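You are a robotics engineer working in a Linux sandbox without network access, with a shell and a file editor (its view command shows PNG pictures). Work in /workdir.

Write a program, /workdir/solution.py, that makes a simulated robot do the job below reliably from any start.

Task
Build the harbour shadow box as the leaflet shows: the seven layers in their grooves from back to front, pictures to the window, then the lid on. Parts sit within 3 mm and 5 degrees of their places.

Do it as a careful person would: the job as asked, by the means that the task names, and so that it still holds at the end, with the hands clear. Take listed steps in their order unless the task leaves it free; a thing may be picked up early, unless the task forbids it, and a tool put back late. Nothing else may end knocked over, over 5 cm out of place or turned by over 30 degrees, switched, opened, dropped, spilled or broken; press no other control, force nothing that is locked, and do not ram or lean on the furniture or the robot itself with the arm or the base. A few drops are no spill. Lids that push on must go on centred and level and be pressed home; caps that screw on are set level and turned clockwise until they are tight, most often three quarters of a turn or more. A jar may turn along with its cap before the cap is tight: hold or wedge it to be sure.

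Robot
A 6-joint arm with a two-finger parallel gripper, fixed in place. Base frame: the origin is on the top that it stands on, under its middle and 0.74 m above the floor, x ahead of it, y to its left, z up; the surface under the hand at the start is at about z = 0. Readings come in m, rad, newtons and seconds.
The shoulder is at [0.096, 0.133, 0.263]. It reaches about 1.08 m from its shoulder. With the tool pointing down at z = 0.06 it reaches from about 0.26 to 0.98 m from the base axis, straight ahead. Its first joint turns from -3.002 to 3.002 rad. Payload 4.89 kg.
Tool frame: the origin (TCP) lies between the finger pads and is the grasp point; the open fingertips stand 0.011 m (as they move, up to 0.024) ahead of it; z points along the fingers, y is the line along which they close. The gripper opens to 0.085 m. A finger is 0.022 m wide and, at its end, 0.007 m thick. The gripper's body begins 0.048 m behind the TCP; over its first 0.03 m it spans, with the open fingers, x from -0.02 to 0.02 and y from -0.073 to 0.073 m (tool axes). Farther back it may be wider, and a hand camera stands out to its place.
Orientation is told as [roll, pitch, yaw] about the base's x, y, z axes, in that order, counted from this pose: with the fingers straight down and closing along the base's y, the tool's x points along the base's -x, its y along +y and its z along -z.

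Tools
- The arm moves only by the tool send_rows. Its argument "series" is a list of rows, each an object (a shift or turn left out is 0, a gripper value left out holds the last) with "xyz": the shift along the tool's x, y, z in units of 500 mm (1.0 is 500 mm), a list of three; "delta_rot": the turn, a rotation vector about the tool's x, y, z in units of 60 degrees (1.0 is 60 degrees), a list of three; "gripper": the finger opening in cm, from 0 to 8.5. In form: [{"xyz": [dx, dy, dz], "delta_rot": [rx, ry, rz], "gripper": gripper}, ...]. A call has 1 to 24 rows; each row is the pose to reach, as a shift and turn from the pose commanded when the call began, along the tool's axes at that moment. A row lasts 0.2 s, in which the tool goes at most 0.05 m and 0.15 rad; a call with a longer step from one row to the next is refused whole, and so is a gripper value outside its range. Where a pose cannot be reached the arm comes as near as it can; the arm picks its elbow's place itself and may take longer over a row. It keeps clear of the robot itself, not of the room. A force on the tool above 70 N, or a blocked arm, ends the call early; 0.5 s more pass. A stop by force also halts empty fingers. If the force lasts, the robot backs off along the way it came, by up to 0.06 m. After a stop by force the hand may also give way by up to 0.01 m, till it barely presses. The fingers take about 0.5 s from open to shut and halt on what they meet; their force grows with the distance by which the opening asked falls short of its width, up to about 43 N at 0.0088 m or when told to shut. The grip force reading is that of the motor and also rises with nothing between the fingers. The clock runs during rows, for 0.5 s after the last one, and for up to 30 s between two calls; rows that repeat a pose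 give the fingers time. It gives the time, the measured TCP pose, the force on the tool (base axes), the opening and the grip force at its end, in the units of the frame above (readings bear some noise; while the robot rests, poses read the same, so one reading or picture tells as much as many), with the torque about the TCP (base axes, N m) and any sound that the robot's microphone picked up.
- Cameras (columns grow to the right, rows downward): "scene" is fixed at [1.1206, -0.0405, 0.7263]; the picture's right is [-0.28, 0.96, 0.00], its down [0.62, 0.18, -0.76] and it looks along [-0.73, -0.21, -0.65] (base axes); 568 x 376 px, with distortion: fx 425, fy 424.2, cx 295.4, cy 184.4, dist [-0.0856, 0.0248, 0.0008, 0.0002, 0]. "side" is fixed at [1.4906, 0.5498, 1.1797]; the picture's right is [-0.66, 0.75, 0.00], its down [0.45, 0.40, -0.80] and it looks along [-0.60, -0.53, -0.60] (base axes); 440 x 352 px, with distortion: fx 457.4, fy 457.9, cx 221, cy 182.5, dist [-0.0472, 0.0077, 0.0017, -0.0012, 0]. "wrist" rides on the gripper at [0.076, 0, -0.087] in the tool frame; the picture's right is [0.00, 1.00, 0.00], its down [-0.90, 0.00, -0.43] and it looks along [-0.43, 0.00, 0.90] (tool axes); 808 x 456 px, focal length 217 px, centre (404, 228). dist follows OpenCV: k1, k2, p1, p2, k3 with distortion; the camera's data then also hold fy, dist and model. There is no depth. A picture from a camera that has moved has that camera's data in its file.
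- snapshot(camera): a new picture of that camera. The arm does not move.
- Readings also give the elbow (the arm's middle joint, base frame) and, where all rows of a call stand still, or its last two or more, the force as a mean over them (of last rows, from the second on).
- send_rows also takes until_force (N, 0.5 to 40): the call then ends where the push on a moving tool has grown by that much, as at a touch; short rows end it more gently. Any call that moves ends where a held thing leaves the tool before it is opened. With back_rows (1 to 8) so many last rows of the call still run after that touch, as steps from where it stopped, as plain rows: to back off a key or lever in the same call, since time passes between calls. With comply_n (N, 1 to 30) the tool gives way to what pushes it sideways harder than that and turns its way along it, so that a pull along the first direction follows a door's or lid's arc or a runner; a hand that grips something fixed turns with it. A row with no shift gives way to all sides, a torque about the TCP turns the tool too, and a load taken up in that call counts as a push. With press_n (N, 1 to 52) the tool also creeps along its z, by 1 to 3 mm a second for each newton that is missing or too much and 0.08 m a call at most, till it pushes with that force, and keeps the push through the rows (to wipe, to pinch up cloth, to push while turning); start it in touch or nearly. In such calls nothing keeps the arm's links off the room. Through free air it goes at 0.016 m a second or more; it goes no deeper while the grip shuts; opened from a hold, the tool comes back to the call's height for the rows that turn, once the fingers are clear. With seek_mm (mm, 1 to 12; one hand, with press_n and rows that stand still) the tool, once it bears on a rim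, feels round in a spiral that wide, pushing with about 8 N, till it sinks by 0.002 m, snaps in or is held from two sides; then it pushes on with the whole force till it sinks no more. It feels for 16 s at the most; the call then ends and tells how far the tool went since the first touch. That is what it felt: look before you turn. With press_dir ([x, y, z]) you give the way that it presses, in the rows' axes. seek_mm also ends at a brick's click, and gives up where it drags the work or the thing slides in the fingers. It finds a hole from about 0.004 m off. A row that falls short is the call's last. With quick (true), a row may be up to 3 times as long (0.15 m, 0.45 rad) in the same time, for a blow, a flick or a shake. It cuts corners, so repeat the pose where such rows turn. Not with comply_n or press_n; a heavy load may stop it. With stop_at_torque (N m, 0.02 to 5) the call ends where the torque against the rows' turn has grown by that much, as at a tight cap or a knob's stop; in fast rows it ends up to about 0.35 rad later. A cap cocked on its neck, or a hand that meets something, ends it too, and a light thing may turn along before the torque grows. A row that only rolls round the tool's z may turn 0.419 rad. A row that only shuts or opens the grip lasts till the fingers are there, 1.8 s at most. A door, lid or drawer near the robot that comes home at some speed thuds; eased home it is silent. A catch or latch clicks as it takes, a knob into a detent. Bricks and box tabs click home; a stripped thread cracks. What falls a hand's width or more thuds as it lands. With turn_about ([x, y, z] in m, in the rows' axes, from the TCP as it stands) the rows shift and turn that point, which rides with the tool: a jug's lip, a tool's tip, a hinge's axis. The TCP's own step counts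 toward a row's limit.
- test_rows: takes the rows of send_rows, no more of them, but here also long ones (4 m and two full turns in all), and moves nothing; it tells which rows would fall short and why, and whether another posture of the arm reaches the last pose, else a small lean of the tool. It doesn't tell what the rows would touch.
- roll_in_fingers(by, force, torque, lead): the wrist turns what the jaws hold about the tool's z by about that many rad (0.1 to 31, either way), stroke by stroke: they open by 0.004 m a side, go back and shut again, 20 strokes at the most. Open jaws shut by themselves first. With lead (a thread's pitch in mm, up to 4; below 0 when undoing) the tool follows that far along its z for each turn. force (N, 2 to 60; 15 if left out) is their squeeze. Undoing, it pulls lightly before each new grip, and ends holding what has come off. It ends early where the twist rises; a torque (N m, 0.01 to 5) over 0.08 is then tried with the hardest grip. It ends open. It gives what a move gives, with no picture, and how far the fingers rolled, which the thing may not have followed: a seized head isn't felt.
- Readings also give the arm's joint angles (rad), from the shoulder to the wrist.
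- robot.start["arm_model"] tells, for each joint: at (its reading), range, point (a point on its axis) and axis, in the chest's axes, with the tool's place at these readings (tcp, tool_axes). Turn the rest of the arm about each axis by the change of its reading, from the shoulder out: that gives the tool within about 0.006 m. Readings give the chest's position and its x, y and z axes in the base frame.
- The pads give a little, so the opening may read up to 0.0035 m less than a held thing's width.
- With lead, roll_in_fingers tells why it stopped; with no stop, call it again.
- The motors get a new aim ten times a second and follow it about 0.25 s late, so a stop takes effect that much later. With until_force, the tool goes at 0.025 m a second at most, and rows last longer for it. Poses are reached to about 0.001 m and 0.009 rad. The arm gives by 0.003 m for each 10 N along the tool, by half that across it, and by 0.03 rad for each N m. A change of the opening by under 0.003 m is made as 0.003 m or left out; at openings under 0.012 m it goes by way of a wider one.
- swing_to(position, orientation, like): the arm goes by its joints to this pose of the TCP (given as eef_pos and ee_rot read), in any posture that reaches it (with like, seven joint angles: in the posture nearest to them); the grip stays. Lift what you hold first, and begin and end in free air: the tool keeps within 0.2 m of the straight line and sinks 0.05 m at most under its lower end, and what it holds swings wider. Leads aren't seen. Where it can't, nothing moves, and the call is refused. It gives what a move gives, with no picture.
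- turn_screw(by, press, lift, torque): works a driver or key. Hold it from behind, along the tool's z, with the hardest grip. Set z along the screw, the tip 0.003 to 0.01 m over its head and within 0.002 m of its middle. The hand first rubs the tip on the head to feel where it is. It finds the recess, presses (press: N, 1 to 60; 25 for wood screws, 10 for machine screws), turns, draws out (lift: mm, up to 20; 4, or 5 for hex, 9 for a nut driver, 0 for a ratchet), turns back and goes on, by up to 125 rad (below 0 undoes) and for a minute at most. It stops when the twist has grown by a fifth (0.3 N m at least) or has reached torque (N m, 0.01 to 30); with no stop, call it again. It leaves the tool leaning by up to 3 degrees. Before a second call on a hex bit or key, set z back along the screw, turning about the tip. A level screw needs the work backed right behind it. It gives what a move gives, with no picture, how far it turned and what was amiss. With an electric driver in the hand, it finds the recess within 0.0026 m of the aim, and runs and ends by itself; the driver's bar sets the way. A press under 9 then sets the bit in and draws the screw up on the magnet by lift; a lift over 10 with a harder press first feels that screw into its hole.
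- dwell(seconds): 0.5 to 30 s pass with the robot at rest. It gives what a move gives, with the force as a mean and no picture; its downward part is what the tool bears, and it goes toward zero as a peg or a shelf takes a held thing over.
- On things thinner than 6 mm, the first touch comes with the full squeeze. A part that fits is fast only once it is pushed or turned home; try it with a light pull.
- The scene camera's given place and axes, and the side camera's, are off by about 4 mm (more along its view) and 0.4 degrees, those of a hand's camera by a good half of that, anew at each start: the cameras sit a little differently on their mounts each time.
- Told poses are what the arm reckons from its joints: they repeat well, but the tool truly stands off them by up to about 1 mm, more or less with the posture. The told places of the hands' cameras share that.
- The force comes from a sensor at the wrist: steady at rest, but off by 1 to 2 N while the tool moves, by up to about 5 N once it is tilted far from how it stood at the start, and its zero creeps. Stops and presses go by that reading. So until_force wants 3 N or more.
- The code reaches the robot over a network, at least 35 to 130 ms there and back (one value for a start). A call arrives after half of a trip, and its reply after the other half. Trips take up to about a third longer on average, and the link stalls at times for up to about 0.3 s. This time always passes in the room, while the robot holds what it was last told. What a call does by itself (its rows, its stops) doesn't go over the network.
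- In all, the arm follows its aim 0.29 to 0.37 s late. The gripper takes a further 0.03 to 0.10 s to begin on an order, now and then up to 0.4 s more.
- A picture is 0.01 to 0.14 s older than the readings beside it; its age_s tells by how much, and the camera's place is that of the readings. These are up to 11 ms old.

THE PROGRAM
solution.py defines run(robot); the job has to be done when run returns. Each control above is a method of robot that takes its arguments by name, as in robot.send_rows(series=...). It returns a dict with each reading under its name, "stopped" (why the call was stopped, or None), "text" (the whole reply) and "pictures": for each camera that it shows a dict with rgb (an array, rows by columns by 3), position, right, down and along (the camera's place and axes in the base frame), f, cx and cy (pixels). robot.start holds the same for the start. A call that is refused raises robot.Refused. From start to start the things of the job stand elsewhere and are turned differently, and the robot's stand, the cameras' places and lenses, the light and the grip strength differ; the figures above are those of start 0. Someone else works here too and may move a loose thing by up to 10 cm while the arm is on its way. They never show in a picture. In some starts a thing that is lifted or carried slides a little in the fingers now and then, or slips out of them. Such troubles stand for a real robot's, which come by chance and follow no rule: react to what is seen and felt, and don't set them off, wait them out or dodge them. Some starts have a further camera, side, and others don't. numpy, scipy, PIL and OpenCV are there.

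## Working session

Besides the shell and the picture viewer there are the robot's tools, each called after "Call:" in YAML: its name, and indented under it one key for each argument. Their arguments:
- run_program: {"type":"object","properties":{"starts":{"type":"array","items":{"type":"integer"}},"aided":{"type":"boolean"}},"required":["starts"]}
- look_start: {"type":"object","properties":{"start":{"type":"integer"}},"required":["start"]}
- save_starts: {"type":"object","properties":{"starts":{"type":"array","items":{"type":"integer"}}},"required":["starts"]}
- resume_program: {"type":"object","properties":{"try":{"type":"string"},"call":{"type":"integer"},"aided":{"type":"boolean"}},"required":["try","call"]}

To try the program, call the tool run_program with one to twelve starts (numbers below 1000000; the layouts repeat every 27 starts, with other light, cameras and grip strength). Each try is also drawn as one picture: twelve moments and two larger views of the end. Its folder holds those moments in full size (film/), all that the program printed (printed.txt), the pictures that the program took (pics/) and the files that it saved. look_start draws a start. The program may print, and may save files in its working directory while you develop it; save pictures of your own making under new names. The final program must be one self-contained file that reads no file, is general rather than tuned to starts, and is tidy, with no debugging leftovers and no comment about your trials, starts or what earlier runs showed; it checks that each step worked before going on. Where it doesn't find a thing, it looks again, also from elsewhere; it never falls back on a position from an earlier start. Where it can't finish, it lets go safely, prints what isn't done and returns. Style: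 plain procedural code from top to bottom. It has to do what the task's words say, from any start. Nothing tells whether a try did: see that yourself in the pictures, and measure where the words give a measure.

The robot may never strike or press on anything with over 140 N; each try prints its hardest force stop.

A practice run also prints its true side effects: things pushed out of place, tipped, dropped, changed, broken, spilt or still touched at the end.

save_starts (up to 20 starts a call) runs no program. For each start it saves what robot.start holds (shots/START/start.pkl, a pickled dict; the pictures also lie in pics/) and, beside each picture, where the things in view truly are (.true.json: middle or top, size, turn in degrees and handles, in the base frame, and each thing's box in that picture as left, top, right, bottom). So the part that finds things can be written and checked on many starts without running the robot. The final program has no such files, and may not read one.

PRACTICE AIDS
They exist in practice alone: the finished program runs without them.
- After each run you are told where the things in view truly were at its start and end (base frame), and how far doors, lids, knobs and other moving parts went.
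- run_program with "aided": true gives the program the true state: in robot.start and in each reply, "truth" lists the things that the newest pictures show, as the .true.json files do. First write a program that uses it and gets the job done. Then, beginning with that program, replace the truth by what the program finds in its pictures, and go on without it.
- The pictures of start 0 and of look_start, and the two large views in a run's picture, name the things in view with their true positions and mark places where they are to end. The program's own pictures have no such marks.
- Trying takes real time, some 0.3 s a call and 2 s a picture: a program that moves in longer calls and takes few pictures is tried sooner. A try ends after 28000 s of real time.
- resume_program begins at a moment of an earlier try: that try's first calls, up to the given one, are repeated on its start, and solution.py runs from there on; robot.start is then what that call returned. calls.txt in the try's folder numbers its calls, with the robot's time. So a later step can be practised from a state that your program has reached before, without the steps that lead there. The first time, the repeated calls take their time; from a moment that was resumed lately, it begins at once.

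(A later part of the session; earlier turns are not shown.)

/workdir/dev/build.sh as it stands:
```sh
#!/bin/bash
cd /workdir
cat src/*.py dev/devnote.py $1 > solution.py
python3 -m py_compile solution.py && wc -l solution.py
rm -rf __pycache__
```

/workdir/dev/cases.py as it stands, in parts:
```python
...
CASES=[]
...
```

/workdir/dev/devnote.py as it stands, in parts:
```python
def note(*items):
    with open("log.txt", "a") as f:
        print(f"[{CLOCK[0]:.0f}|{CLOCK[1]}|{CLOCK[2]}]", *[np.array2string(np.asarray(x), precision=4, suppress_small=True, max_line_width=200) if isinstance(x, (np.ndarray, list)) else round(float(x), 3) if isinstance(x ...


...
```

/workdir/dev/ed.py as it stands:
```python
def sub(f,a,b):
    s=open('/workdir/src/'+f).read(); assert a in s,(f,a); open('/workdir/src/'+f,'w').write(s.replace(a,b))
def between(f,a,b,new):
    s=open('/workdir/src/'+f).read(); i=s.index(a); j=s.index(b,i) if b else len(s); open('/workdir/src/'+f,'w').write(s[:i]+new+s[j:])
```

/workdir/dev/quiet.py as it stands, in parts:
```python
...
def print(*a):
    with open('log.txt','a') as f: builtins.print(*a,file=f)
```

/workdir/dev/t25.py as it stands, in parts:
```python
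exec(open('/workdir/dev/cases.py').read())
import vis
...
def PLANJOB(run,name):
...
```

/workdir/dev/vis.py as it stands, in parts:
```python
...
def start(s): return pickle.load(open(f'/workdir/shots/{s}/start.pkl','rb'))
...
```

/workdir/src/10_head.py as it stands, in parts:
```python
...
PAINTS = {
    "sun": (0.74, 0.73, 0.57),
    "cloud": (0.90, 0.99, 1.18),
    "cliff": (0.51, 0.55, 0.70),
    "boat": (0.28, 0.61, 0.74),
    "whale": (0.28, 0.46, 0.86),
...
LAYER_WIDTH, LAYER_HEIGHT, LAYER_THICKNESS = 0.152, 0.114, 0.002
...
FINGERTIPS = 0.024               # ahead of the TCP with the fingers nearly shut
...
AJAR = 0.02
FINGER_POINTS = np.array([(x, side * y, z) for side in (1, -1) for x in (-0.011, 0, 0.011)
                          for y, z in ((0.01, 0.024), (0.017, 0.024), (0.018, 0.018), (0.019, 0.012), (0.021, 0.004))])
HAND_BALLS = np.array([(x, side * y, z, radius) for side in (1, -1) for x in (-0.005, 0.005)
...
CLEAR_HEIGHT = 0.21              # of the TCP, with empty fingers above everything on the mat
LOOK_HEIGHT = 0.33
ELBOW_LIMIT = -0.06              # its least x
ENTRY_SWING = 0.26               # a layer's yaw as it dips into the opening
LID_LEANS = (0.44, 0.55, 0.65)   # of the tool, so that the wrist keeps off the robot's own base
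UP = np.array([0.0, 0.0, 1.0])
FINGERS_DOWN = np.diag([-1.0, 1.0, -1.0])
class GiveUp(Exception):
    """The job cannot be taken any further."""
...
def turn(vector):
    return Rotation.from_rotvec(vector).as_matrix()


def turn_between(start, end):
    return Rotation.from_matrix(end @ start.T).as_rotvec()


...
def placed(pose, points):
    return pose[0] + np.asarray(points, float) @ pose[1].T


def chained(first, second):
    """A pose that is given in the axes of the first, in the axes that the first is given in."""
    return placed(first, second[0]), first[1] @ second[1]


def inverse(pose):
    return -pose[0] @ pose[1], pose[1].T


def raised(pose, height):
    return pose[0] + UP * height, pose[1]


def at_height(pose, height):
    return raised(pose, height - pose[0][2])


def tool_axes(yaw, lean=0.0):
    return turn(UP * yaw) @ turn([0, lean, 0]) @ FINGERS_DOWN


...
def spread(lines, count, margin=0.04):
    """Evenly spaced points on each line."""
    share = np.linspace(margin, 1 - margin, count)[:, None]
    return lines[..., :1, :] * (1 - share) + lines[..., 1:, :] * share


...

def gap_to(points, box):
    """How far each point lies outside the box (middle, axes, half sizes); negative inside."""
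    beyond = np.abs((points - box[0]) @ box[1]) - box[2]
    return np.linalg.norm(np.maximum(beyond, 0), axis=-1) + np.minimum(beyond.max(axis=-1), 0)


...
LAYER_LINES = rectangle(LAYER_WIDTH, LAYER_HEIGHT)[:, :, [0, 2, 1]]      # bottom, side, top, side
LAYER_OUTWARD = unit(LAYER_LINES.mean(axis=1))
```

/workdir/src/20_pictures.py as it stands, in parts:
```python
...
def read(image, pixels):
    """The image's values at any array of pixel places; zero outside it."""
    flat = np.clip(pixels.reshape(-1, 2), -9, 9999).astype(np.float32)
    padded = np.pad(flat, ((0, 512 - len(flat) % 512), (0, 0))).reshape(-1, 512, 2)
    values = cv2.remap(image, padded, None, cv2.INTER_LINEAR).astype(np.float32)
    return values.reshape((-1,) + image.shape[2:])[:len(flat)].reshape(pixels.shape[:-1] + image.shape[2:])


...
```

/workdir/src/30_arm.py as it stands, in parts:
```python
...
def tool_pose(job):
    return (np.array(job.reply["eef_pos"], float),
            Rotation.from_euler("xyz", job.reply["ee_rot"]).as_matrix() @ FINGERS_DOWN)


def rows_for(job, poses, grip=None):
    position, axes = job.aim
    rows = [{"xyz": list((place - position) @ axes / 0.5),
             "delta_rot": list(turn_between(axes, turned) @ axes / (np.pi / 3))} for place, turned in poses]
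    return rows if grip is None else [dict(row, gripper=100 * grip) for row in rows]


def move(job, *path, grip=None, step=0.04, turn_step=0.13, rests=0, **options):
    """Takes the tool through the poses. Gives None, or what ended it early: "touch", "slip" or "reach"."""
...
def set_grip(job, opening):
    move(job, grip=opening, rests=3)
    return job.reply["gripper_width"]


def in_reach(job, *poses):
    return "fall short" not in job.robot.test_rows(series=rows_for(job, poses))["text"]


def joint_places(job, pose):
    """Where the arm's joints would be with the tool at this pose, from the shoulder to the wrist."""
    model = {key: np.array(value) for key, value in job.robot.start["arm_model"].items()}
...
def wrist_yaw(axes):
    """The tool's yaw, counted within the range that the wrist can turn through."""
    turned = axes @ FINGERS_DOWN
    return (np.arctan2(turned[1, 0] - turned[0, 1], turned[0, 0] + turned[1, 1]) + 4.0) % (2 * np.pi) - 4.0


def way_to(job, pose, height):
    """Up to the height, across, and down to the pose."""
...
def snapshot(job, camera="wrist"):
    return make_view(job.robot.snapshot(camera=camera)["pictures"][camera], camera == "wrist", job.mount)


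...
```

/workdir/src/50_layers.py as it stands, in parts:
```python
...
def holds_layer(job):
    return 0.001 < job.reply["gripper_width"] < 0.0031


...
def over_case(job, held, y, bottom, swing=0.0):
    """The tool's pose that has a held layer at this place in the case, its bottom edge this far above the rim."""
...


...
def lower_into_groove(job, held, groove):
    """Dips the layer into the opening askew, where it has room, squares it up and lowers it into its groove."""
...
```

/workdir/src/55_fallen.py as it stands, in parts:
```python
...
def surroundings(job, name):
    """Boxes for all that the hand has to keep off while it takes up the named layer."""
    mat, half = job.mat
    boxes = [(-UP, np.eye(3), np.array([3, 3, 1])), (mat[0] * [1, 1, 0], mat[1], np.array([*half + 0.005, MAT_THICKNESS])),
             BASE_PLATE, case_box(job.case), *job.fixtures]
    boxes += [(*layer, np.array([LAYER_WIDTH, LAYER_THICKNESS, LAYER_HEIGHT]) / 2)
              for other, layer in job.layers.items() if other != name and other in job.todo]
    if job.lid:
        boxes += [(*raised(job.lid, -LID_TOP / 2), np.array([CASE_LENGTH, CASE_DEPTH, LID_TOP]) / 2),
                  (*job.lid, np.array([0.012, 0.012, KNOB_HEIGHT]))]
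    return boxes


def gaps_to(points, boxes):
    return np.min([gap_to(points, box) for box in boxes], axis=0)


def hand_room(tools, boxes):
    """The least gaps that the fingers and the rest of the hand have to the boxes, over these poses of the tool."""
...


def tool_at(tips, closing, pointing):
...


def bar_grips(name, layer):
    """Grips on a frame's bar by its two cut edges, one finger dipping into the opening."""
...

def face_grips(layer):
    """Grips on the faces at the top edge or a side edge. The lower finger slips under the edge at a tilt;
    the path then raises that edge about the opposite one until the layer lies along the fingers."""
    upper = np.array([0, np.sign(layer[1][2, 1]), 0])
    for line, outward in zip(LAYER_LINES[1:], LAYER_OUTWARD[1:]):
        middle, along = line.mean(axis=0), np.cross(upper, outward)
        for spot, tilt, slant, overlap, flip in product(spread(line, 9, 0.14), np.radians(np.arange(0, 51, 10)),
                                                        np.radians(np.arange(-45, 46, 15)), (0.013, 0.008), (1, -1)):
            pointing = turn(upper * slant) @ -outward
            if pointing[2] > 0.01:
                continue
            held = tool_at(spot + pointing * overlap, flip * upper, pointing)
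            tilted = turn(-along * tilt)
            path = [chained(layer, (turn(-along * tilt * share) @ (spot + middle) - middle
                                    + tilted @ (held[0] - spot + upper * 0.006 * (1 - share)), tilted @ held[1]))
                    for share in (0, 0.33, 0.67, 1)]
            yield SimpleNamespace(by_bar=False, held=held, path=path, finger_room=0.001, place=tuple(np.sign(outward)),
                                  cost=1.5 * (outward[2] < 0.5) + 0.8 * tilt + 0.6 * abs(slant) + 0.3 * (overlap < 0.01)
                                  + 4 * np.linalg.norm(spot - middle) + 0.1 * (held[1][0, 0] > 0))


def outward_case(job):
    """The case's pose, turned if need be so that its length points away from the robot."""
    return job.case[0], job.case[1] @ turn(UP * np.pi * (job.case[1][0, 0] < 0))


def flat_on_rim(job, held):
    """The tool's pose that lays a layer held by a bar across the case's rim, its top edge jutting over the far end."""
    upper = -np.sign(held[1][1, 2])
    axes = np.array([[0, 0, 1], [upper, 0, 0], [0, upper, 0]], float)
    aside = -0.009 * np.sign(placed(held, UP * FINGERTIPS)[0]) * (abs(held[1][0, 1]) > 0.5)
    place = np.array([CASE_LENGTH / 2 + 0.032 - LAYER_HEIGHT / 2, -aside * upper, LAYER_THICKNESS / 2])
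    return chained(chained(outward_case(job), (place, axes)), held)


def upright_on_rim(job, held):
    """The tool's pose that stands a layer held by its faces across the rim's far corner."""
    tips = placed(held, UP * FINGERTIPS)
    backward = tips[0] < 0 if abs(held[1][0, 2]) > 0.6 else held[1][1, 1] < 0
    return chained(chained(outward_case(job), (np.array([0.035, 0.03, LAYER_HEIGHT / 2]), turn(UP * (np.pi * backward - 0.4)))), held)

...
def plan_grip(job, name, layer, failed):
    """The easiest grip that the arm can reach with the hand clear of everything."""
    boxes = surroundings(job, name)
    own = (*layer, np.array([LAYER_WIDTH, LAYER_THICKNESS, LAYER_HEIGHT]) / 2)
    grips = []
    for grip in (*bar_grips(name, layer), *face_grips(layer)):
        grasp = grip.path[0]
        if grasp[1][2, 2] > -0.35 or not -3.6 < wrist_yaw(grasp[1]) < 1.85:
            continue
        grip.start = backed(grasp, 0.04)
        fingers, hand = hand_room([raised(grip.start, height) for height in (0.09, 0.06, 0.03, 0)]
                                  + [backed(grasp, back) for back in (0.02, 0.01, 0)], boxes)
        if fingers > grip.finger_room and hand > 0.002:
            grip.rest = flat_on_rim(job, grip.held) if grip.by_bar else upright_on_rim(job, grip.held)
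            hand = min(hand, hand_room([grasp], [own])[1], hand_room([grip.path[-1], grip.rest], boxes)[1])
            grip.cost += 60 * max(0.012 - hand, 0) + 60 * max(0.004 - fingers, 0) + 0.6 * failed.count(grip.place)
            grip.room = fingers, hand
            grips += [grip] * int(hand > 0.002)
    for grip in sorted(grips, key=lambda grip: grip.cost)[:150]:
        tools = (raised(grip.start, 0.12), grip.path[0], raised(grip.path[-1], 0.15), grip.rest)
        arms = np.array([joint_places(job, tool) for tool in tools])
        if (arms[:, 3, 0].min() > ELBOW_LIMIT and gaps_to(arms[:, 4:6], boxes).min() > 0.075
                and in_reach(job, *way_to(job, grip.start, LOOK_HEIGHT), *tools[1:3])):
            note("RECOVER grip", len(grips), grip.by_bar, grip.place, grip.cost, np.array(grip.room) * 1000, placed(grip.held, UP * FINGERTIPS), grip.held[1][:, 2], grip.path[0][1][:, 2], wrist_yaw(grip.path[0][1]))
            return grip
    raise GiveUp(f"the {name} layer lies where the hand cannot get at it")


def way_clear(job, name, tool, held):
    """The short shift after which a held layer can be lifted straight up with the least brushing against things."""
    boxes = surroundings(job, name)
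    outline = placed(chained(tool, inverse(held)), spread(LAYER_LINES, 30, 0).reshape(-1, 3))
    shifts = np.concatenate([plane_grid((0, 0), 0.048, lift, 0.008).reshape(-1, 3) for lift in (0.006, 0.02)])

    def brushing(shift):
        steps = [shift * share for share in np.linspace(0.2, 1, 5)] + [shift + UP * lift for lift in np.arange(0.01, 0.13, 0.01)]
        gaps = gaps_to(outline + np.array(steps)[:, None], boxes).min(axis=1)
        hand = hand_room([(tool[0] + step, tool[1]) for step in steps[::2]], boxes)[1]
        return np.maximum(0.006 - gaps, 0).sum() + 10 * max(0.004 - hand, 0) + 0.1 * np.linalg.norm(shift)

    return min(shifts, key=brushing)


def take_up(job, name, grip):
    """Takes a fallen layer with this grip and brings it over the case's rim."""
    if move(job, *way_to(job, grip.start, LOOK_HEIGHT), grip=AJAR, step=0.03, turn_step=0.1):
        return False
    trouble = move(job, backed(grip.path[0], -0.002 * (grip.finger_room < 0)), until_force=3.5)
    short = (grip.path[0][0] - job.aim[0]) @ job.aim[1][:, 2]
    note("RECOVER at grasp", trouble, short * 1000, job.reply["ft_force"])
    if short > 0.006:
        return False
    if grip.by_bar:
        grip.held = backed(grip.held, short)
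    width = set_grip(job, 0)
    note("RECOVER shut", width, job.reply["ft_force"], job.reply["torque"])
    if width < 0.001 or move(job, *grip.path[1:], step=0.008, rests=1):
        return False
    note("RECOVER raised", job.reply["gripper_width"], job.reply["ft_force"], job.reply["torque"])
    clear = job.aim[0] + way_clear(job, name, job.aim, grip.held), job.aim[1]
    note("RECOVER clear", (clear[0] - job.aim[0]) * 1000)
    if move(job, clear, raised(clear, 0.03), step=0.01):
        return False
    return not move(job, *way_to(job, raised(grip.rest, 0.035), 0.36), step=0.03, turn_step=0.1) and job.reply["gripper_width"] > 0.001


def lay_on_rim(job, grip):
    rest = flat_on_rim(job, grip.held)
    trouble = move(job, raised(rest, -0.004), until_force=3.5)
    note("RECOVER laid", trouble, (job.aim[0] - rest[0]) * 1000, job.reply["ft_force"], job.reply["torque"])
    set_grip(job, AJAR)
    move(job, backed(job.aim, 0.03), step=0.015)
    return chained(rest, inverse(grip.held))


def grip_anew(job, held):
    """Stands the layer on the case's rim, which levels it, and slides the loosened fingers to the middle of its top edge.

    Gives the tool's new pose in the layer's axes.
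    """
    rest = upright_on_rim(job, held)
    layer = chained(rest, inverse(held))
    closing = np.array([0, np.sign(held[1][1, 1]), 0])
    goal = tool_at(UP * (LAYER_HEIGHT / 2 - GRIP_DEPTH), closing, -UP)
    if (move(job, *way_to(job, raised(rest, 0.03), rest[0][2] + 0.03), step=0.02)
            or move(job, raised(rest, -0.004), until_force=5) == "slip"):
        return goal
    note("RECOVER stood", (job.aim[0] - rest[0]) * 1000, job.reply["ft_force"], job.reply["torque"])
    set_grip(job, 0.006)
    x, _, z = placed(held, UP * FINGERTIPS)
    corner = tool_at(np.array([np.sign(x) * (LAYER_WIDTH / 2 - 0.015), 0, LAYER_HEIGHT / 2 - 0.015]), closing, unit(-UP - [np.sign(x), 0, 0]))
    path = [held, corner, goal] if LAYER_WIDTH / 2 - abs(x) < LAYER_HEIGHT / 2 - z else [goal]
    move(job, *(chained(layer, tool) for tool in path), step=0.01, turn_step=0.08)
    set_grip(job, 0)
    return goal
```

```bash
cd /workdir; python3 - <<'E'
import sys; sys.path.insert(0,'/workdir/dev')
from ed import *
sub('10_head.py','''for y, z in ((0.01, 0.024), (0.017, 0.024), (0.018, 0.018), (0.019, 0.012), (0.021, 0.004))])''','''for y, z in ((0.003, 0.024), (0.01, 0.024), (0.017, 0.024), (0.018, 0.018), (0.003, 0.012),
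                                       (0.011, 0.012), (0.019, 0.012), (0.021, 0.004))])''')
sub('55_fallen.py','''    boxes += [(*layer, np.array([LAYER_WIDTH, LAYER_THICKNESS, LAYER_HEIGHT]) / 2)''','''    boxes += [(*layer, np.array([LAYER_WIDTH, 0.008, LAYER_HEIGHT]) / 2)''')
E
python3 dev/t25.py | sed 's/RECOVER grip//; s/np.float64//g' | cut -c1-150
cat > dev/x5.py <<'E'


def TP(t):
    R = turn(UP * np.radians(t["yaw"])) @ turn([np.radians(t["tilt"]), 0, 0])
    return np.array(t["centre"], float), np.stack([-R[:, 0], R[:, 2], R[:, 1]], 1)


def truth_all(job):
    T = {}
    for cam in ("scene", "wrist"):
        for t in job.robot.snapshot(camera=cam)["truth"]:
            T[t["name"].replace(" layer", "").replace("shadow box ", "")] = t
    return T


def tell(job, name, tag, held=None):
    t = truth_all(job).get(name)
    note("TRUE", tag, t and (t["centre"], t["yaw"], t["tilt"], t["foot_top_z"]))
    if t and held is not None:
        want = chained(tool_pose(job), inverse(held))
        note("   off", (np.array(t["centre"]) - want[0]) @ want[1] * 1000)
    return t


def _run(robot):
    job = SimpleNamespace(robot=robot, reply=robot.start, mount=np.zeros(6), taken_from=None, searches=0, todo=[*PAINTS, "lid"])
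    job.aim = tool_pose(job)
    move(job, (np.array([0.45, 0.1, 0.35]), FINGERS_DOWN))
    T = truth_all(job)
    job.case = np.array(T["case"]["centre"]) + [0, 0.0005, 0.0685], np.eye(3)
    M = job.case[0] - [0, .04, 0]; M[2] = 0.066
    job.mat = ((np.array([M[0], M[1], 0.009]), np.eye(3)), np.array([.325, .155]))
    job.layers = {n: (M + [x, y, 0], np.eye(3)) for n, x, y in (('sun', -.225, -.131), ('surf', -.225, -.069), ('boat', -.225, -.006), ('cliff', .225, -.126), ('kelp', .225, -.046), ('cloud', .225, .034), ('whale', .225, .114))}
    job.fixtures = [(*at_height(p, 0.017), np.array([.083, .008, .008])) for p in job.layers.values()]
    job.layers.update({n: TP(T[n]) for n in PAINTS if n in T})
    job.lid = (np.array([M[0] - .225, M[1] + .095, 0.021]), np.eye(3))
    a = turn([np.radians(30), 0, 0]); foot = np.array([M[0], M[1] - 0.172, 0.005])
    job.fixtures.append((foot + a @ [0, -0.1, 0.15], a, np.array([.26, .1, .15])))
    for groove, name in enumerate(("sun", "cloud")):
        layer = job.layers[name]
        for attempt in range(3):
            grip = plan_grip(job, name, layer, [])
            ok = take_up(job, name, grip)
            tell(job, name, f"taken {ok}", grip.held)
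            if not ok:
                return
            if grip.by_bar:
                layer = lay_on_rim(job, grip)
                note("laid at", layer[0])
                layer = TP(tell(job, name, "laid"))
                continue
            held = grip_anew(job, grip.held)
            tell(job, name, "anew", held)
            break
        hover = over_case(job, held, -0.02, 0.018, ENTRY_SWING)
        move(job, *way_to(job, hover, hover[0][2]), rests=1)
        t = tell(job, name, "hover", held)
        want = chained(tool_pose(job), inverse(held))
        held = held[0] - ((np.array(t["centre"]) - want[0]) @ want[1]) * [1, 0, 0], held[1]
        lower_into_groove(job, held, groove)
        set_grip(job, 0.012)
        move(job, at_height(job.aim, 0.3))
        job.todo.remove(name)
E
dev/build.sh dev/x5.py
```

```text
15_start0 sun 125     405 False ((1.0), (0.0), (0.0)) 1.936 [ 6.7  16.21] [ 0.06  0.   -0.  ] [-0.97  0.   -0.26] [-0.91  0.12 -0.4 ] -0.763
15_start0 cloud 43     430 True (0.0705, 0.0105) 1.112 [18.63 17.26] [ 0.07 -0.    0.01] [ 0.   -0.96 -0.28] [ 0.   -0.45 -0.89] 1.571
15_start1 sun 105     259 False ((0.0), (0.0), (1.0)) 0.037 [12.46 11.39] [0.   0.   0.04] [ 0.  0. -1.] [ 0.02 -0.26 -0.97] 0.07
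15_start1 cloud 43     431 True (0.0705, 0.0105) 1.112 [18.03 17.26] [ 0.07 -0.    0.01] [ 0.   -0.96 -0.28] [ 0.   -0.45 -0.89] 1.571
15_start2 sun 105     250 False ((0.0), (0.0), (1.0)) 0.219 [15.98 17.25] [0.06 0.   0.04] [ 0.  0. -1.] [ 0.01 -0.26 -0.97] 0.052
15_start2 cloud 115     1757 False ((0.0), (0.0), (1.0)) 0.0 [19.1  21.24] [0.   0.   0.04] [ 0.  0. -1.] [-0.14  0.4  -0.91] -2.793
15_start3 sun 38     723 False ((0.0), (0.0), (1.0)) 0.321 [42.35 19.84] [-0.04  0.    0.04] [ 0.26  0.   -0.97] [ 0.26  0.76 -0.59] -0.128
15_start3 cloud 137     217 True (0.0705, 0.0105) 1.056 [14.72 12.65] [0.07 0.   0.01] [ 0.    0.99 -0.14] [-0.    0.57 -0.82] -1.571
15_start4 sun 29     609 False ((0.0), (0.0), (1.0)) 0.321 [42.15 19.84] [-0.04  0.    0.04] [ 0.26  0.   -0.97] [ 0.26  0.84 -0.47] -0.155
15_start4 cloud 43     419 True (0.0705, 0.0105) 1.091 [16.32 11.41] [ 0.07 -0.    0.01] [ 0.   -0.99 -0.14] [ 0.   -0.57 -0.82] 1.571
15_start5 sun 125     412 False ((1.0), (0.0), (0.0)) 1.936 [ 7.12 17.56] [ 0.06  0.   -0.  ] [-0.97  0.   -0.26] [-0.91  0.12 -0.4 ] -0.763
15_start5 cloud 43     441 True (0.0705, 0.0105) 1.112 [18.23 17.26] [ 0.07 -0.    0.01] [ 0.   -0.96 -0.28] [ 0.   -0.45 -0.89] 1.571
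15_start6 sun 180     28 False ((-1.0), (0.0), (0.0)) 2.61 [ 3.8 11.7] [-0.07  0.    0.02] [1. 0. 0.] [ 0.64 -0.01 -0.77] -1.588
15_start6 cloud 103     1167 False ((0.0), (0.0), (1.0)) 0.109 [12.67 20.77] [-0.03  0.    0.04] [ 0.  0. -1.] [-0.08  0.21 -0.97] -2.758
15_start7 sun 180     35 False ((-1.0), (0.0), (0.0)) 2.595 [ 3.8  11.96] [-0.07  0.    0.02] [1. 0. 0.] [ 0.64  0.   -0.77] -1.571
15_start7 cloud 0     72 True (0.0705, 0.0105) 1.356 [ 4.05 13.75] [0.07 0.   0.01] [ 0.   -0.99  0.14] [ 0.   -0.14 -0.99] 1.588
15_start8 sun 180     30 False ((-1.0), (0.0), (0.0)) 2.595 [ 3.8  11.96] [-0.07  0.    0.02] [1. 0. 0.] [ 0.64  0.   -0.77] -1.571
15_start8 cloud 180     30 True (0.0705, 0.0105) 1.093 [11.   11.38] [0.07 0.   0.01] [0.   0.99 0.14] [-0.    0.14 -0.99] -1.571
15_start9 sun 180     31 False ((-1.0), (0.0), (0.0)) 2.611 [ 3.8  11.68] [-0.07  0.    0.02] [1. 0. 0.] [ 0.64  0.   -0.77] -1.571
15_start9 cloud 0     23 True (0.0705, 0.0105) 1.112 [ 9.44 14.13] [ 0.07 -0.    0.01] [ 0.   -0.96  0.28] [ 0.   -0.28 -0.96] 1.571
_start123 sun 10     259 False ((0.0), (0.0), (1.0)) 1.103 [14.67  9.77] [-0.05  0.    0.05] [ 0.71  0.   -0.71] [ 0.34  0.87 -0.35] 0.019
_start124 whale 192     54 True (0.0705, 0.028) 1.112 [ 4.27 17.26] [0.07 0.   0.03] [0.   0.96 0.28] [ 0.    0.07 -1.  ] 1.571
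_start125 kelp 0     185 False ((0.0), (0.0), (1.0)) 1.05 [4.62 9.12] [0.06 0.   0.04] [ 0.  0. -1.] [ 0.    0.77 -0.64] -3.142
_start127 cliff 180     42 True (0.0705, 0.028) 1.112 [11.   17.26] [0.07 0.   0.03] [0.   0.96 0.28] [ 0.    0.28 -0.96] -1.571
_start131 kelp 0     169 False ((0.0), (0.0), (1.0)) 1.115 [3.12 8.92] [0.06 0.   0.04] [ 0.  0. -1.] [ 0.    0.77 -0.64] -3.142
1.4932975769042969
1366 solution.py
```

Call:
resume_program:
  try: "015_start0"
  call: 66
  aided: true

```text
start 0: the program ran to its end; ended at 103 s after 3 calls; force stops 0; side effects: none; picture: runs/017_start0/film.png
truly, at the start (base frame, m): sun layer middle [0.254, -0.426, 0.066], turned -180.0 degrees; cloud layer middle [0.704, -0.261, 0.066], turned -180.0 degrees; cliff layer middle [0.704, -0.421, 0.066], turned -180.0 degrees; boat layer middle [0.254, -0.301, 0.066], turned -180.0 degrees; whale layer middle [0.704, -0.181, 0.066], turned -180.0 degrees; surf layer middle [0.254, -0.364, 0.066], turned -180.0 degrees; kelp layer middle [0.704, -0.341, 0.066], turned -180.0 degrees; shadow box lid middle [0.254, -0.2, 0.027], turned -180.0 degrees; shadow box case middle [0.479, -0.255, 0.078], turned -180.0 degrees
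truly, at the end (base frame, m): sun layer middle [0.254, -0.392, 0.07], turned -180.0 degrees; cloud layer middle [0.704, -0.3, 0.063], turned -180.0 degrees; cliff layer middle [0.704, -0.421, 0.066], turned -180.0 degrees; boat layer middle [0.254, -0.301, 0.066], turned -180.0 degrees; whale layer middle [0.704, -0.181, 0.066], turned -180.0 degrees; surf layer middle [0.254, -0.36, 0.066], turned -180.0 degrees; kelp layer middle [0.704, -0.342, 0.066], turned -180.0 degrees; shadow box lid middle [0.254, -0.2, 0.027], turned -180.0 degrees
EXCEPTION
```

```bash
cd /workdir; tail -5 runs/017_start0/log.txt; sed -i 's/move(job, (np.array(\[0.45, 0.1, 0.35\]), FINGERS_DOWN))/move(job, (np.array([0.55, -0.25, 0.42]), FINGERS_DOWN))/' dev/x5.py; dev/build.sh dev/x5.py
```

```text
  File "solution.py", line 1333, in _run
    job.case = np.array(T["case"]["centre"]) + [0, 0.0005, 0.0685], np.eye(3)
                        ~^^^^^^^^
KeyError: 'case'

1366 solution.py
```

Call:
resume_program:
  try: "015_start0"
  call: 66
  aided: true

```text
start 0: the program ran to its end; ended at 125 s after 12 calls; force stops 0; side effects: shadow sun is still touched; picture: runs/018_start0/film.png
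truly, at the start (base frame, m): sun layer middle [0.254, -0.426, 0.066], turned -180.0 degrees; cloud layer middle [0.704, -0.261, 0.066], turned -180.0 degrees; cliff layer middle [0.704, -0.421, 0.066], turned -180.0 degrees; boat layer middle [0.254, -0.301, 0.066], turned -180.0 degrees; whale layer middle [0.704, -0.181, 0.066], turned -180.0 degrees; surf layer middle [0.254, -0.364, 0.066], turned -180.0 degrees; kelp layer middle [0.704, -0.341, 0.066], turned -180.0 degrees; shadow box lid middle [0.254, -0.2, 0.027], turned -180.0 degrees; shadow box case middle [0.479, -0.255, 0.078], turned -180.0 degrees
truly, at the end (base frame, m): sun layer middle [0.503, -0.24, 0.323], turned 160.0 degrees; cloud layer middle [0.706, -0.314, 0.063], turned -177.0 degrees; cliff layer middle [0.713, -0.433, 0.066], turned -177.0 degrees; boat layer middle [0.257, -0.337, 0.066], turned -177.0 degrees; whale layer middle [0.701, -0.193, 0.066], turned -177.0 degrees; surf layer middle [0.26, -0.396, 0.066], turned -177.0 degrees; kelp layer middle [0.709, -0.356, 0.066], turned -177.0 degrees; shadow box lid middle [0.253, -0.235, 0.027], turned -177.0 degrees; shadow box case middle [0.48, -0.279, 0.078], turned -177.0 degrees; shadow box project board middle [0.482, -0.319, 0.013], turned -177.0 degrees; shadow box leaflet middle [0.531, -0.58, 0.133], turned -179.0 degrees
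```

```bash
cd /workdir; cut -c1-220 runs/018_start0/log.txt | sed 's/np.float64//g'
```

```text
[103|4|2] RECOVER grip 432 False ((1.0), (0.0), (0.0)) 1.936 [11.0841 17.4919] [ 0.0634  0.     -0.0034] [-0.9659  0.     -0.2588] [-0.9077  0.1222 -0.4015] -0.763
[113|6|2] RECOVER at grasp None 0.0 [0.8 2.  0.3]
[115|7|2] RECOVER shut 0.007 [0.2 6.  0.7] [0.13 0.1  0.83]
[117|8|2] RECOVER raised 0.012 [ 5.7 13.2 -4.5] [ 0.96 -0.54  1.07]
[117|8|2] RECOVER clear [ -8. -16.  20.]
[125|10|2] STOP [ 0.5779 -0.2682  0.3583] [-0.136  1.283 -0.528] [ 1.1  1.4 -0.5] 0.002 36.7 reach
[125|10|2] Error LEANT [ 0.5779 -0.2682  0.3583] [ 0.3921 -0.2269  0.4011] ['the forearm leant on something, up to 10 N']
[125|12|4] TRUE taken False ([0.503, -0.24, 0.323], 160.0, 93, [0.24, 0.407])
[125|12|4]    off [  5.8396  -1.6352 -30.6545]
```

```bash
cd /workdir; python3 - <<'E'
import sys; sys.path.insert(0,'/workdir/dev')
from ed import *
f='55_fallen.py'
between(f,'def face_grips','def way_clear','''def face_grips(layer):
    """Grips on the faces at the top edge or a side edge. Where the hand has no room along the layer, the lower
    finger slips under the edge at a tilt, and the path raises that edge about the opposite one."""
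    upper = np.array([0, np.sign(layer[1][2, 1]), 0])
    for line, outward in zip(LAYER_LINES[1:], LAYER_OUTWARD[1:]):
        middle, hinge, at_side = line.mean(axis=0), np.cross(outward, upper), outward[2] < 0.5
        steep = at_side and abs(layer[1][2, 1]) < 0.85
        for spot, tilt, slant, overlap, flip in product(spread(line, 9, 0.14), np.radians(np.arange(0, 1 if steep else 51, 10)),
                                                        np.radians(np.arange(-45, 46, 15)), (0.013, 0.008), (1, -1)):
            pointing = turn(upper * slant) @ -outward
            if pointing[2] > 0.01:
                continue
            held = tool_at(spot + pointing * overlap, flip * upper, pointing)
            tilted = turn(hinge * tilt)
            path = [chained(layer, (turn(hinge * tilt * share) @ (spot + middle) - middle
                                    + tilted @ (held[0] - spot + upper * aside), tilted @ held[1]))
                    for share, aside in (((0, 0.006), (0.1, 0.009), (0.4, 0.009), (0.7, 0.009), (1, 0.009)) if tilt else ((0, 0),))]
            yield SimpleNamespace(by_bar=False, held=held, path=path, finger_room=0.001, place=tuple(np.sign(outward)),
                                  cost=1.5 * at_side + 0.3 * (tilt > 0) + 1.2 * tilt + 0.6 * abs(slant) + 0.3 * (overlap < 0.01)
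                                  + 4 * np.linalg.norm(spot - middle) + 0.1 * (held[1][0, 0] > 0))


def outward_case(job):
    """The case's pose, turned if need be so that its length points away from the robot."""
    return job.case[0], job.case[1] @ turn(UP * np.pi * (job.case[1][0, 0] < 0))


def flat_on_rim(job, held):
    """The tool's pose that lays a layer held by a bar on the case's rim, its top edge jutting out toward the robot."""
    upper = -np.sign(held[1][1, 2])
    axes = turn(UP * 0.52) @ np.array([[-upper, 0, 0], [0, 0, 1], [0, upper, 0]])
    return chained(chained(outward_case(job), (np.array([-0.025, 0.032, LAYER_THICKNESS / 2]), axes)), held)


def upright_on_rim(job, held):
    """The tool's pose that stands a layer held by its faces across the case's rim, pointing away from the robot."""
    backward = held[1][0, 2] < 0 if abs(held[1][0, 2]) > 0.6 else held[1][1, 1] < 0
    return chained(chained(outward_case(job), (UP * LAYER_HEIGHT / 2, turn(UP * (np.pi * backward - 1.2)))), held)


def backed(tool, distance):
    return tool[0] - distance * tool[1][:, 2], tool[1]


def way_round(start, end, pivot=np.zeros(3)):
    """Up, across by way of fingers down, and down again; on high the tool turns about the pivot, given in its axes."""
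    first, last = (tool_axes(wrist_yaw(pose[1])) for pose in (start, end))
    turns = [start[1], turn(turn_between(start[1], first) / 2) @ start[1], first,
             tool_axes((wrist_yaw(first) + wrist_yaw(last)) / 2), last, turn(turn_between(last, end[1]) / 2) @ last, end[1]]
    places = np.linspace(placed(start, pivot), placed(end, pivot), len(turns)) * [1, 1, 0] + UP * TURNING_HEIGHT
    return [(place - axes @ pivot, axes) for place, axes in zip(places, turns)] + [end]


def arm_is_clear(job, tool, boxes, held=None):
    """Whether elbow and wrist keep off the surroundings, and a held layer keeps off the arm."""
    joints = joint_places(job, tool)
    links = spread(np.array([joints[[1, 3]], joints[[3, 4]]]), 8).reshape(-1, 3)
    return (joints[3, 0] > ELBOW_LIMIT and gaps_to(np.vstack([joints[4:6], links[8:]]), boxes).min() > 0.06
            and (held is None or gap_to(links, layer_box(chained(tool, inverse(held)))).min() > 0.085))


def plan_grip(job, name, layer, failed):
    """The easiest grip that the arm can reach with the hand clear of everything."""
    boxes = surroundings(job, name)
    grips = []
    for grip in (*bar_grips(name, layer), *face_grips(layer)):
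        grasp = grip.path[0]
        if grasp[1][2, 2] > 0.1 or not -3.6 < wrist_yaw(grasp[1]) < 1.85:
            continue
        grip.start = backed(grasp, 0.035)
        fingers, hand = hand_room([backed(grasp, back) for back in (0.02, 0.01, 0)] + [grip.start], boxes)
        if fingers > grip.finger_room and hand > 0.002:
            grip.rest = flat_on_rim(job, grip.held) if grip.by_bar else upright_on_rim(job, grip.held)
            descent = [raised(grip.start, height) for height in np.arange(0.015, 0.12, 0.015)]
            hand = min(hand, hand_room([grasp], [layer_box(layer)])[1], *hand_room(descent, boxes + [layer_box(layer)]),
                       hand_room([grip.path[-1], grip.rest], boxes)[1])
            grip.cost += 60 * max(0.012 - hand, 0) + 60 * max(0.004 - fingers, 0) + 0.6 * failed.count(grip.place)
            grip.room = fingers, hand
            grips += [grip] * int(hand > 0.002)
    for k, grip in enumerate(sorted(grips, key=lambda grip: grip.cost)[:200]):
        reach = way_round(job.aim, grip.start) + [grip.path[0]]
        carry = [grip.path[-1]] + way_round(grip.path[-1], grip.rest, inverse(grip.held)[0])
        if (all(arm_is_clear(job, tool, boxes) for tool in reach[:3:-1])
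                and all(arm_is_clear(job, tool, boxes, grip.held) for tool in carry) and in_reach(job, *reach, *carry)):
            note("RECOVER grip", len(grips), k, "bar" if grip.by_bar else len(grip.path), np.array(grip.place), grip.cost, np.array(grip.room) * 1000, placed(grip.held, UP * FINGERTIPS), grip.held[1][:, 2], grip.path[0][1][:, 2], wrist_yaw(grip.path[0][1]))
            return grip
    raise GiveUp(f"the {name} layer lies where the hand cannot get at it")


''')
between(f,'def take_up','def grip_anew','''def take_up(job, name, grip):
    """Takes a fallen layer with this grip and brings it over the case's rim."""
    if move(job, *way_round(job.aim, grip.start), grip=AJAR, step=0.03, turn_step=0.1):
        return False
    trouble = move(job, backed(grip.path[0], -0.002 * (grip.finger_room < 0)), until_force=3.5)
    short = (grip.path[0][0] - job.aim[0]) @ job.aim[1][:, 2]
    note("RECOVER at grasp", trouble, short * 1000, job.reply["ft_force"])
    if short > 0.006 or move(job, *grip.path[1:], until_force=4):
        return False
    if grip.by_bar:
        grip.held = backed(grip.held, short)
    width = set_grip(job, 0)
    note("RECOVER shut", width, job.reply["ft_force"], job.reply["torque"])
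    if not (0.007 < width < 0.017 if grip.by_bar else holds_layer(job)):
        return False
    clear = job.aim[0] + way_clear(job, name, job.aim, grip.held), job.aim[1]
    note("RECOVER clear", (clear[0] - job.aim[0]) * 1000)
    if move(job, clear, raised(clear, 0.02), until_force=6):
        return False
    carry = way_round(job.aim, raised(grip.rest, 0.03), inverse(grip.held)[0])
    return not move(job, *carry, step=0.03, turn_step=0.1) and job.reply["gripper_width"] > 0.001


def back_off(job):
    """Opens the fingers a little, draws them back and brings the hand upright above everything."""
    set_grip(job, AJAR)
    out = backed(job.aim, 0.03)
    move(job, out, step=0.015)
    move(job, *way_round(out, (at_height(out, TURNING_HEIGHT)[0], tool_axes(wrist_yaw(out[1]))))[:3], step=0.03)


def lay_on_rim(job, grip):
    rest = flat_on_rim(job, grip.held)
    trouble = move(job, raised(rest, -0.004), until_force=3.5)
    note("RECOVER laid", trouble, (job.aim[0] - rest[0]) * 1000, job.reply["ft_force"], job.reply["torque"])
    back_off(job)
    return chained(rest, inverse(grip.held))


''')
sub(f,'(*layer, np.array([LAYER_WIDTH, 0.008, LAYER_HEIGHT]) / 2)','layer_box(layer, 0.008)')
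sub('10_head.py','def gap_to','''def layer_box(layer, thickness=LAYER_THICKNESS):
    return *layer, np.array([LAYER_WIDTH, thickness, LAYER_HEIGHT]) / 2


def gap_to''')
sub('10_head.py','LOOK_HEIGHT = 0.33\n','LOOK_HEIGHT = 0.33\nTURNING_HEIGHT = 0.26            # of a held layer\'s middle, at which it can be turned any way\n')
sub('30_arm.py','''    return "fall short" not in job.robot.test_rows(series=rows_for(job, poses))["text"]
''','''    try:
        return "fall short" not in job.robot.test_rows(series=rows_for(job, poses))["text"]
    except job.robot.Refused:
        return False
''')
E
python3 dev/t25.py | sed 's/RECOVER grip//; s/np.float64//g' | cut -c1-150; dev/build.sh dev/x5.py
```

```text
15_start0 sun 125the sun layer lies where the hand cannot get at it
15_start0 cloud 43     71 0 bar [0.07 0.01] 1.112 [18.63 17.26] [ 0.07 -0.    0.01] [ 0.   -0.96 -0.28] [ 0.   -0.45 -0.89] 1.571
15_start1 sun 105     257 0 1 [0. 0. 1.] 0.0 [12.16 13.47] [0.   0.   0.04] [ 0.  0. -1.] [ 0.02 -0.26 -0.97] 0.07
15_start1 cloud 43     72 0 bar [0.07 0.01] 1.112 [18.03 17.26] [ 0.07 -0.    0.01] [ 0.   -0.96 -0.28] [ 0.   -0.45 -0.89] 1.571
15_start2 sun 105     153 0 1 [0. 0. 1.] 0.219 [16.01 17.25] [0.06 0.   0.04] [ 0.  0. -1.] [ 0.01 -0.26 -0.97] 0.052
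15_start2 cloud 115     1288 0 1 [0. 0. 1.] 0.0 [23.68 25.45] [0.   0.   0.04] [ 0.  0. -1.] [-0.14  0.4  -0.91] -2.793
15_start3 sun 38     403 0 1 [0. 0. 1.] 0.321 [42.35 23.26] [-0.04  0.    0.04] [ 0.26  0.   -0.97] [ 0.26  0.76 -0.59] -0.128
15_start3 cloud 137     45 0 bar [0.07 0.01] 1.056 [14.72 12.65] [0.07 0.   0.01] [ 0.    0.99 -0.14] [-0.    0.57 -0.82] -1.571
15_start4 sun 29     696 0 1 [0. 0. 1.] 0.321 [42.15 23.06] [-0.04  0.    0.04] [ 0.26  0.   -0.97] [ 0.26  0.84 -0.47] -0.155
15_start4 cloud 43     63 0 bar [0.07 0.01] 1.091 [16.32 11.41] [ 0.07 -0.    0.01] [ 0.   -0.99 -0.14] [ 0.   -0.57 -0.82] 1.571
15_start5 sun 125the sun layer lies where the hand cannot get at it
15_start5 cloud 43     77 0 bar [0.07 0.01] 1.112 [18.23 17.26] [ 0.07 -0.    0.01] [ 0.   -0.96 -0.28] [ 0.   -0.45 -0.89] 1.571
15_start6 sun 180the sun layer lies where the hand cannot get at it
15_start6 cloud 103     826 0 1 [0. 0. 1.] 0.109 [ 5.85 15.09] [0.03 0.   0.04] [ 0.  0. -1.] [-0.08  0.21 -0.97] -2.758
15_start7 sun 180     41 6 5 [1. 0. 0.] 3.338 [ 3.8  10.38] [0.07 0.   0.02] [-1.  0.  0.] [-0.64  0.   -0.77] 1.571
15_start7 cloud 0     78 0 bar [0.07 0.01] 1.356 [ 4.05 13.75] [0.07 0.   0.01] [ 0.   -0.99  0.14] [ 0.   -0.14 -0.99] 1.588
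15_start8 sun 180     34 6 5 [1. 0. 0.] 3.338 [ 3.8  10.38] [0.07 0.   0.02] [-1.  0.  0.] [-0.64  0.   -0.77] 1.571
15_start8 cloud 180     30 0 bar [0.07 0.01] 1.093 [11.   11.38] [0.07 0.   0.01] [0.   0.99 0.14] [-0.    0.14 -0.99] -1.571
15_start9 sun 180     35 6 5 [1. 0. 0.] 3.338 [ 3.8  10.38] [0.07 0.   0.02] [-1.  0.  0.] [-0.64  0.   -0.77] 1.571
15_start9 cloud 0     27 0 bar [0.07 0.01] 1.112 [ 9.44 14.13] [ 0.07 -0.    0.01] [ 0.   -0.96  0.28] [ 0.   -0.28 -0.96] 1.571
_start123 sun 10     266 0 5 [0. 0. 1.] 1.543 [14.67  9.77] [-0.05  0.    0.05] [ 0.71  0.   -0.71] [ 0.34  0.87 -0.35] 0.019
_start124 whale 192     52 0 bar [0.07 0.03] 1.112 [ 4.27 17.26] [0.07 0.   0.03] [0.   0.96 0.28] [ 0.    0.07 -1.  ] 1.571
_start125 kelp 0     185 0 bar [0.07 0.03] 1.288 [ 1.06 17.26] [ 0.07 -0.    0.03] [ 0.   -0.96 -0.28] [ 0.    0.28 -0.96] 1.571
_start127 cliff 180     46 0 bar [0.07 0.03] 1.112 [11.   17.26] [0.07 0.   0.03] [0.   0.96 0.28] [ 0.    0.28 -0.96] -1.571
_start131 kelp 0     169 2 bar [-0.01  0.05] 1.325 [ 6.5  11.24] [-0.01  0.    0.05] [-0.64 -0.77  0.  ] [-0.64  0.   -0.77] -3.142
2.0440688133239746
1396 solution.py
```

Call:
resume_program:
  try: "015_start0"
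  call: 66
  aided: true

```text
start 0: the program ran to its end; ended at 103 s after 3 calls; force stops 0; side effects: none; picture: runs/019_start0/film.png
truly, at the start (base frame, m): sun layer middle [0.254, -0.426, 0.066], turned -180.0 degrees; cloud layer middle [0.704, -0.261, 0.066], turned -180.0 degrees; cliff layer middle [0.704, -0.421, 0.066], turned -180.0 degrees; boat layer middle [0.254, -0.301, 0.066], turned -180.0 degrees; whale layer middle [0.704, -0.181, 0.066], turned -180.0 degrees; surf layer middle [0.254, -0.364, 0.066], turned -180.0 degrees; kelp layer middle [0.704, -0.341, 0.066], turned -180.0 degrees; shadow box lid middle [0.254, -0.2, 0.027], turned -180.0 degrees; shadow box case middle [0.479, -0.255, 0.078], turned -180.0 degrees
truly, at the end (base frame, m): sun layer middle [0.254, -0.392, 0.07], turned -180.0 degrees; cloud layer middle [0.704, -0.3, 0.063], turned -180.0 degrees; cliff layer middle [0.704, -0.421, 0.066], turned -180.0 degrees; boat layer middle [0.254, -0.301, 0.066], turned -180.0 degrees; whale layer middle [0.704, -0.181, 0.066], turned -180.0 degrees; surf layer middle [0.254, -0.36, 0.066], turned -180.0 degrees; kelp layer middle [0.704, -0.342, 0.066], turned -180.0 degrees; shadow box lid middle [0.254, -0.2, 0.027], turned -180.0 degrees; shadow box case middle [0.479, -0.255, 0.078], turned -180.0 degrees; shadow box project board middle [0.479, -0.295, 0.013], turned -180.0 degrees
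EXCEPTION
```

```bash
cd /workdir; cut -c1-220 runs/019_start0/log.txt | sed 's/np.float64//g'
```

```text
[103|3|2] Traceback (most recent call last):
  File "solution.py", line 1300, in run
    _run(Spy(robot))
    ~~~~^^^^^^^^^^^^
  File "solution.py", line 1375, in _run
    grip = plan_grip(job, name, layer, [])
  File "solution.py", line 1052, in plan_grip
    raise GiveUp(f"the {name} layer lies where the hand cannot get at it")
<run_path>.GiveUp: the sun layer lies where the hand cannot get at it
```

```bash
cd /workdir; cat > dev/t26.py <<'E'
__name__='x'
exec(open('/workdir/dev/t25.py').read())
for i in map(int,sys.argv[1:]):
    run,name,c,yaw,tilt,sl=CASES[i]
    job=PLANJOB(run,name); layer=TP(c,yaw,tilt); boxes=surroundings(job,name); out=[]
    for grip in face_grips(layer):
        grasp=grip.path[0]; grip.start=backed(grasp,0.035)
        f,h=hand_room([backed(grasp,b) for b in (0.02,0.01,0)]+[grip.start],boxes)
        if f>0.001 and h>0.002:
            grip.rest=upright_on_rim(job,grip.held)
            d=hand_room([raised(grip.start,z) for z in np.arange(0.015,0.12,0.015)],boxes+[layer_box(layer)])
            e=hand_room([grip.path[-1]],boxes)[1],hand_room([grip.rest],boxes)[1]
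            if min(*d,*e)<0.002 and len(sys.argv)>2: continue
            reach=way_round(job.aim,grip.start)+[grasp]; carry=[grip.path[-1]]+way_round(grip.path[-1],grip.rest,inverse(grip.held)[0])
            out.append((grip.cost,grip,f,h,d,e,reach,carry))
    print(run,len(out))
    for cost,grip,f,h,d,e,reach,carry in sorted(out,key=lambda o:o[0])[::max(1,len(out)//12)]:
        print('%.2f'%cost,placed(grip.held,UP*FINGERTIPS)[::2]*1000,grip.path[0][1][:,2],'yaw %.2f'%wrist_yaw(grip.path[0][1]),np.round(np.array([f,h,*d,*e])*1000),
          ''.join('.x'[not arm_is_clear(job,t,boxes)] for t in reach[4:]),''.join('.x'[not arm_is_clear(job,t,boxes,grip.held)] for t in carry),'elb %.2f'%min(joint_places(job,t)[3,0] for t in reach[4:]+carry))
E
python3 dev/t26.py 0 12
```

```text
/workdir/runs/015_start0 36
1.50 [-63.   0.] [1. 0. 0.] yaw -2.53 [ 2. 11. 22. 32. 11. 46.] .x.xx x........ elb -0.14
1.76 [-63.44  -3.36] [ 0.97 -0.15 -0.21] yaw -2.67 [ 2.  9. 18. 43.  9. 52.] .x.xx x........ elb -0.11
1.84 [-63.44 -23.88] [ 0.97 -0.15 -0.21] yaw -2.67 [12.  9. 18. 42.  9. 34.] .x.xx x........ elb -0.12
1.88 [-63.44 -34.14] [ 0.97 -0.15 -0.21] yaw -2.67 [ 7.  7. 18. 33.  7. 26.] .x.xx x........ elb -0.12
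1.96 [-64.74 -16.76] [ 0.87 -0.29 -0.41] yaw -2.78 [ 5.  6. 14. 36.  6. 47.] .x.xx x........ elb -0.08
2.04 [-64.74 -37.28] [ 0.87 -0.29 -0.41] yaw -2.78 [ 5.  7. 14. 36.  7. 30.] .x.xx x........ elb -0.10
2.11 [-69.07  -4.  ] [ 0.87 -0.29 -0.41] yaw 0.36 [ 2. 10. 18. 42. 10. 61.] ..xxx xx....... elb -0.04
2.18 [-68.27 -32.85] [ 0.97 -0.15 -0.21] yaw -2.67 [ 9.  8. 23. 35.  8. 30.] .x.xx x........ elb -0.13
2.24 [-69.07 -34.78] [ 0.87 -0.29 -0.41] yaw 0.36 [ 8. 10. 18. 40. 10. 34.] ..xxx xx....... elb -0.03
2.30 [-69.07 -24.52] [ 0.87 -0.29 -0.41] yaw -2.78 [11. 10. 18. 40. 10. 43.] .x.xx x........ elb -0.09
2.35 [-70.34 -26.18] [ 0.71 -0.41 -0.58] yaw 0.26 [ 9.  5. 11. 30.  5. 47.] ...xx xx....... elb -0.03
2.41 [-70.34 -15.92] [ 0.71 -0.41 -0.58] yaw -2.88 [ 3.  5. 11. 31.  5. 56.] .x..x xx....... elb -0.08
/workdir/runs/015_start6 32
3.02 [68.   20.52] [-0.77  0.01 -0.64] yaw 1.55 [ 3.  4. 25. 27. 18. 67.] ..... ......x.x elb -0.10
3.02 [-68.    20.52] [ 0.77 -0.01 -0.64] yaw 1.55 [ 3.  6. 22. 24. 15. 67.] ...xx x.....x.x elb -0.09
3.06 [-68.    30.78] [ 0.77 -0.01 -0.64] yaw -1.59 [ 3.  5. 12. 17.  5. 76.] ..x.x ..x...x.. elb -0.09
3.06 [-68.   -30.78] [ 0.77 -0.01 -0.64] yaw -1.59 [ 3.  6. 33. 50. 66. 25.] ..... ......x.. elb -0.10
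3.10 [-68.   -41.04] [ 0.77 -0.01 -0.64] yaw -1.59 [ 3.  7. 36. 50. 70. 20.] ..... ......x.. elb -0.10
3.22 [ 68.27 -32.85] [-0.74 -0.25 -0.62] yaw -1.47 [ 2.  2. 28.  5. 41. 30.] ..... ......x.. elb -0.11
3.23 [68.   20.52] [-0.64  0.01 -0.77] yaw 1.55 [ 4. 10. 24. 20. 28. 67.] ..... ......x.x elb -0.10
3.23 [-68.    20.52] [ 0.64 -0.01 -0.77] yaw 1.55 [ 4. 12. 21. 17. 26. 67.] .x.xx ......x.x elb -0.09
3.27 [ 68.   -30.78] [-0.64  0.01 -0.77] yaw -1.59 [ 4.  8. 26. 28. 68. 25.] ..... ......x.. elb -0.11
3.27 [-68.   -30.78] [ 0.64 -0.01 -0.77] yaw -1.59 [ 4. 12. 36. 59. 71. 25.] ..... ......x.. elb -0.10
3.31 [-68.   -41.04] [ 0.64 -0.01 -0.77] yaw -1.59 [ 4. 12. 38. 60. 81. 20.] ..... ......x.. elb -0.10
3.32 [-68.27 -32.85] [ 0.74 -0.27 -0.62] yaw -1.71 [ 2.  4. 29. 45. 49. 30.] ...xx x.x...x.. elb -0.11
3.43 [ 68.27 -32.85] [-0.63 -0.25 -0.74] yaw -1.49 [ 2.  4. 31.  4. 63. 30.] ..... ......x.. elb -0.12
3.47 [-68.27 -43.11] [ 0.62 -0.27 -0.74] yaw 1.46 [ 2. 10. 33. 55. 70. 24.] .x.xx ......x.x elb -0.10
3.53 [-68.27 -32.85] [ 0.62 -0.27 -0.74] yaw -1.68 [ 2. 10. 32. 46. 61. 30.] ...xx ......x.. elb -0.10
3.63 [-69.07 -45.04] [ 0.55 -0.51 -0.66] yaw 1.36 [ 1.  6. 27. 30. 52. 27.] ...xx ......x.x elb -0.10
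```

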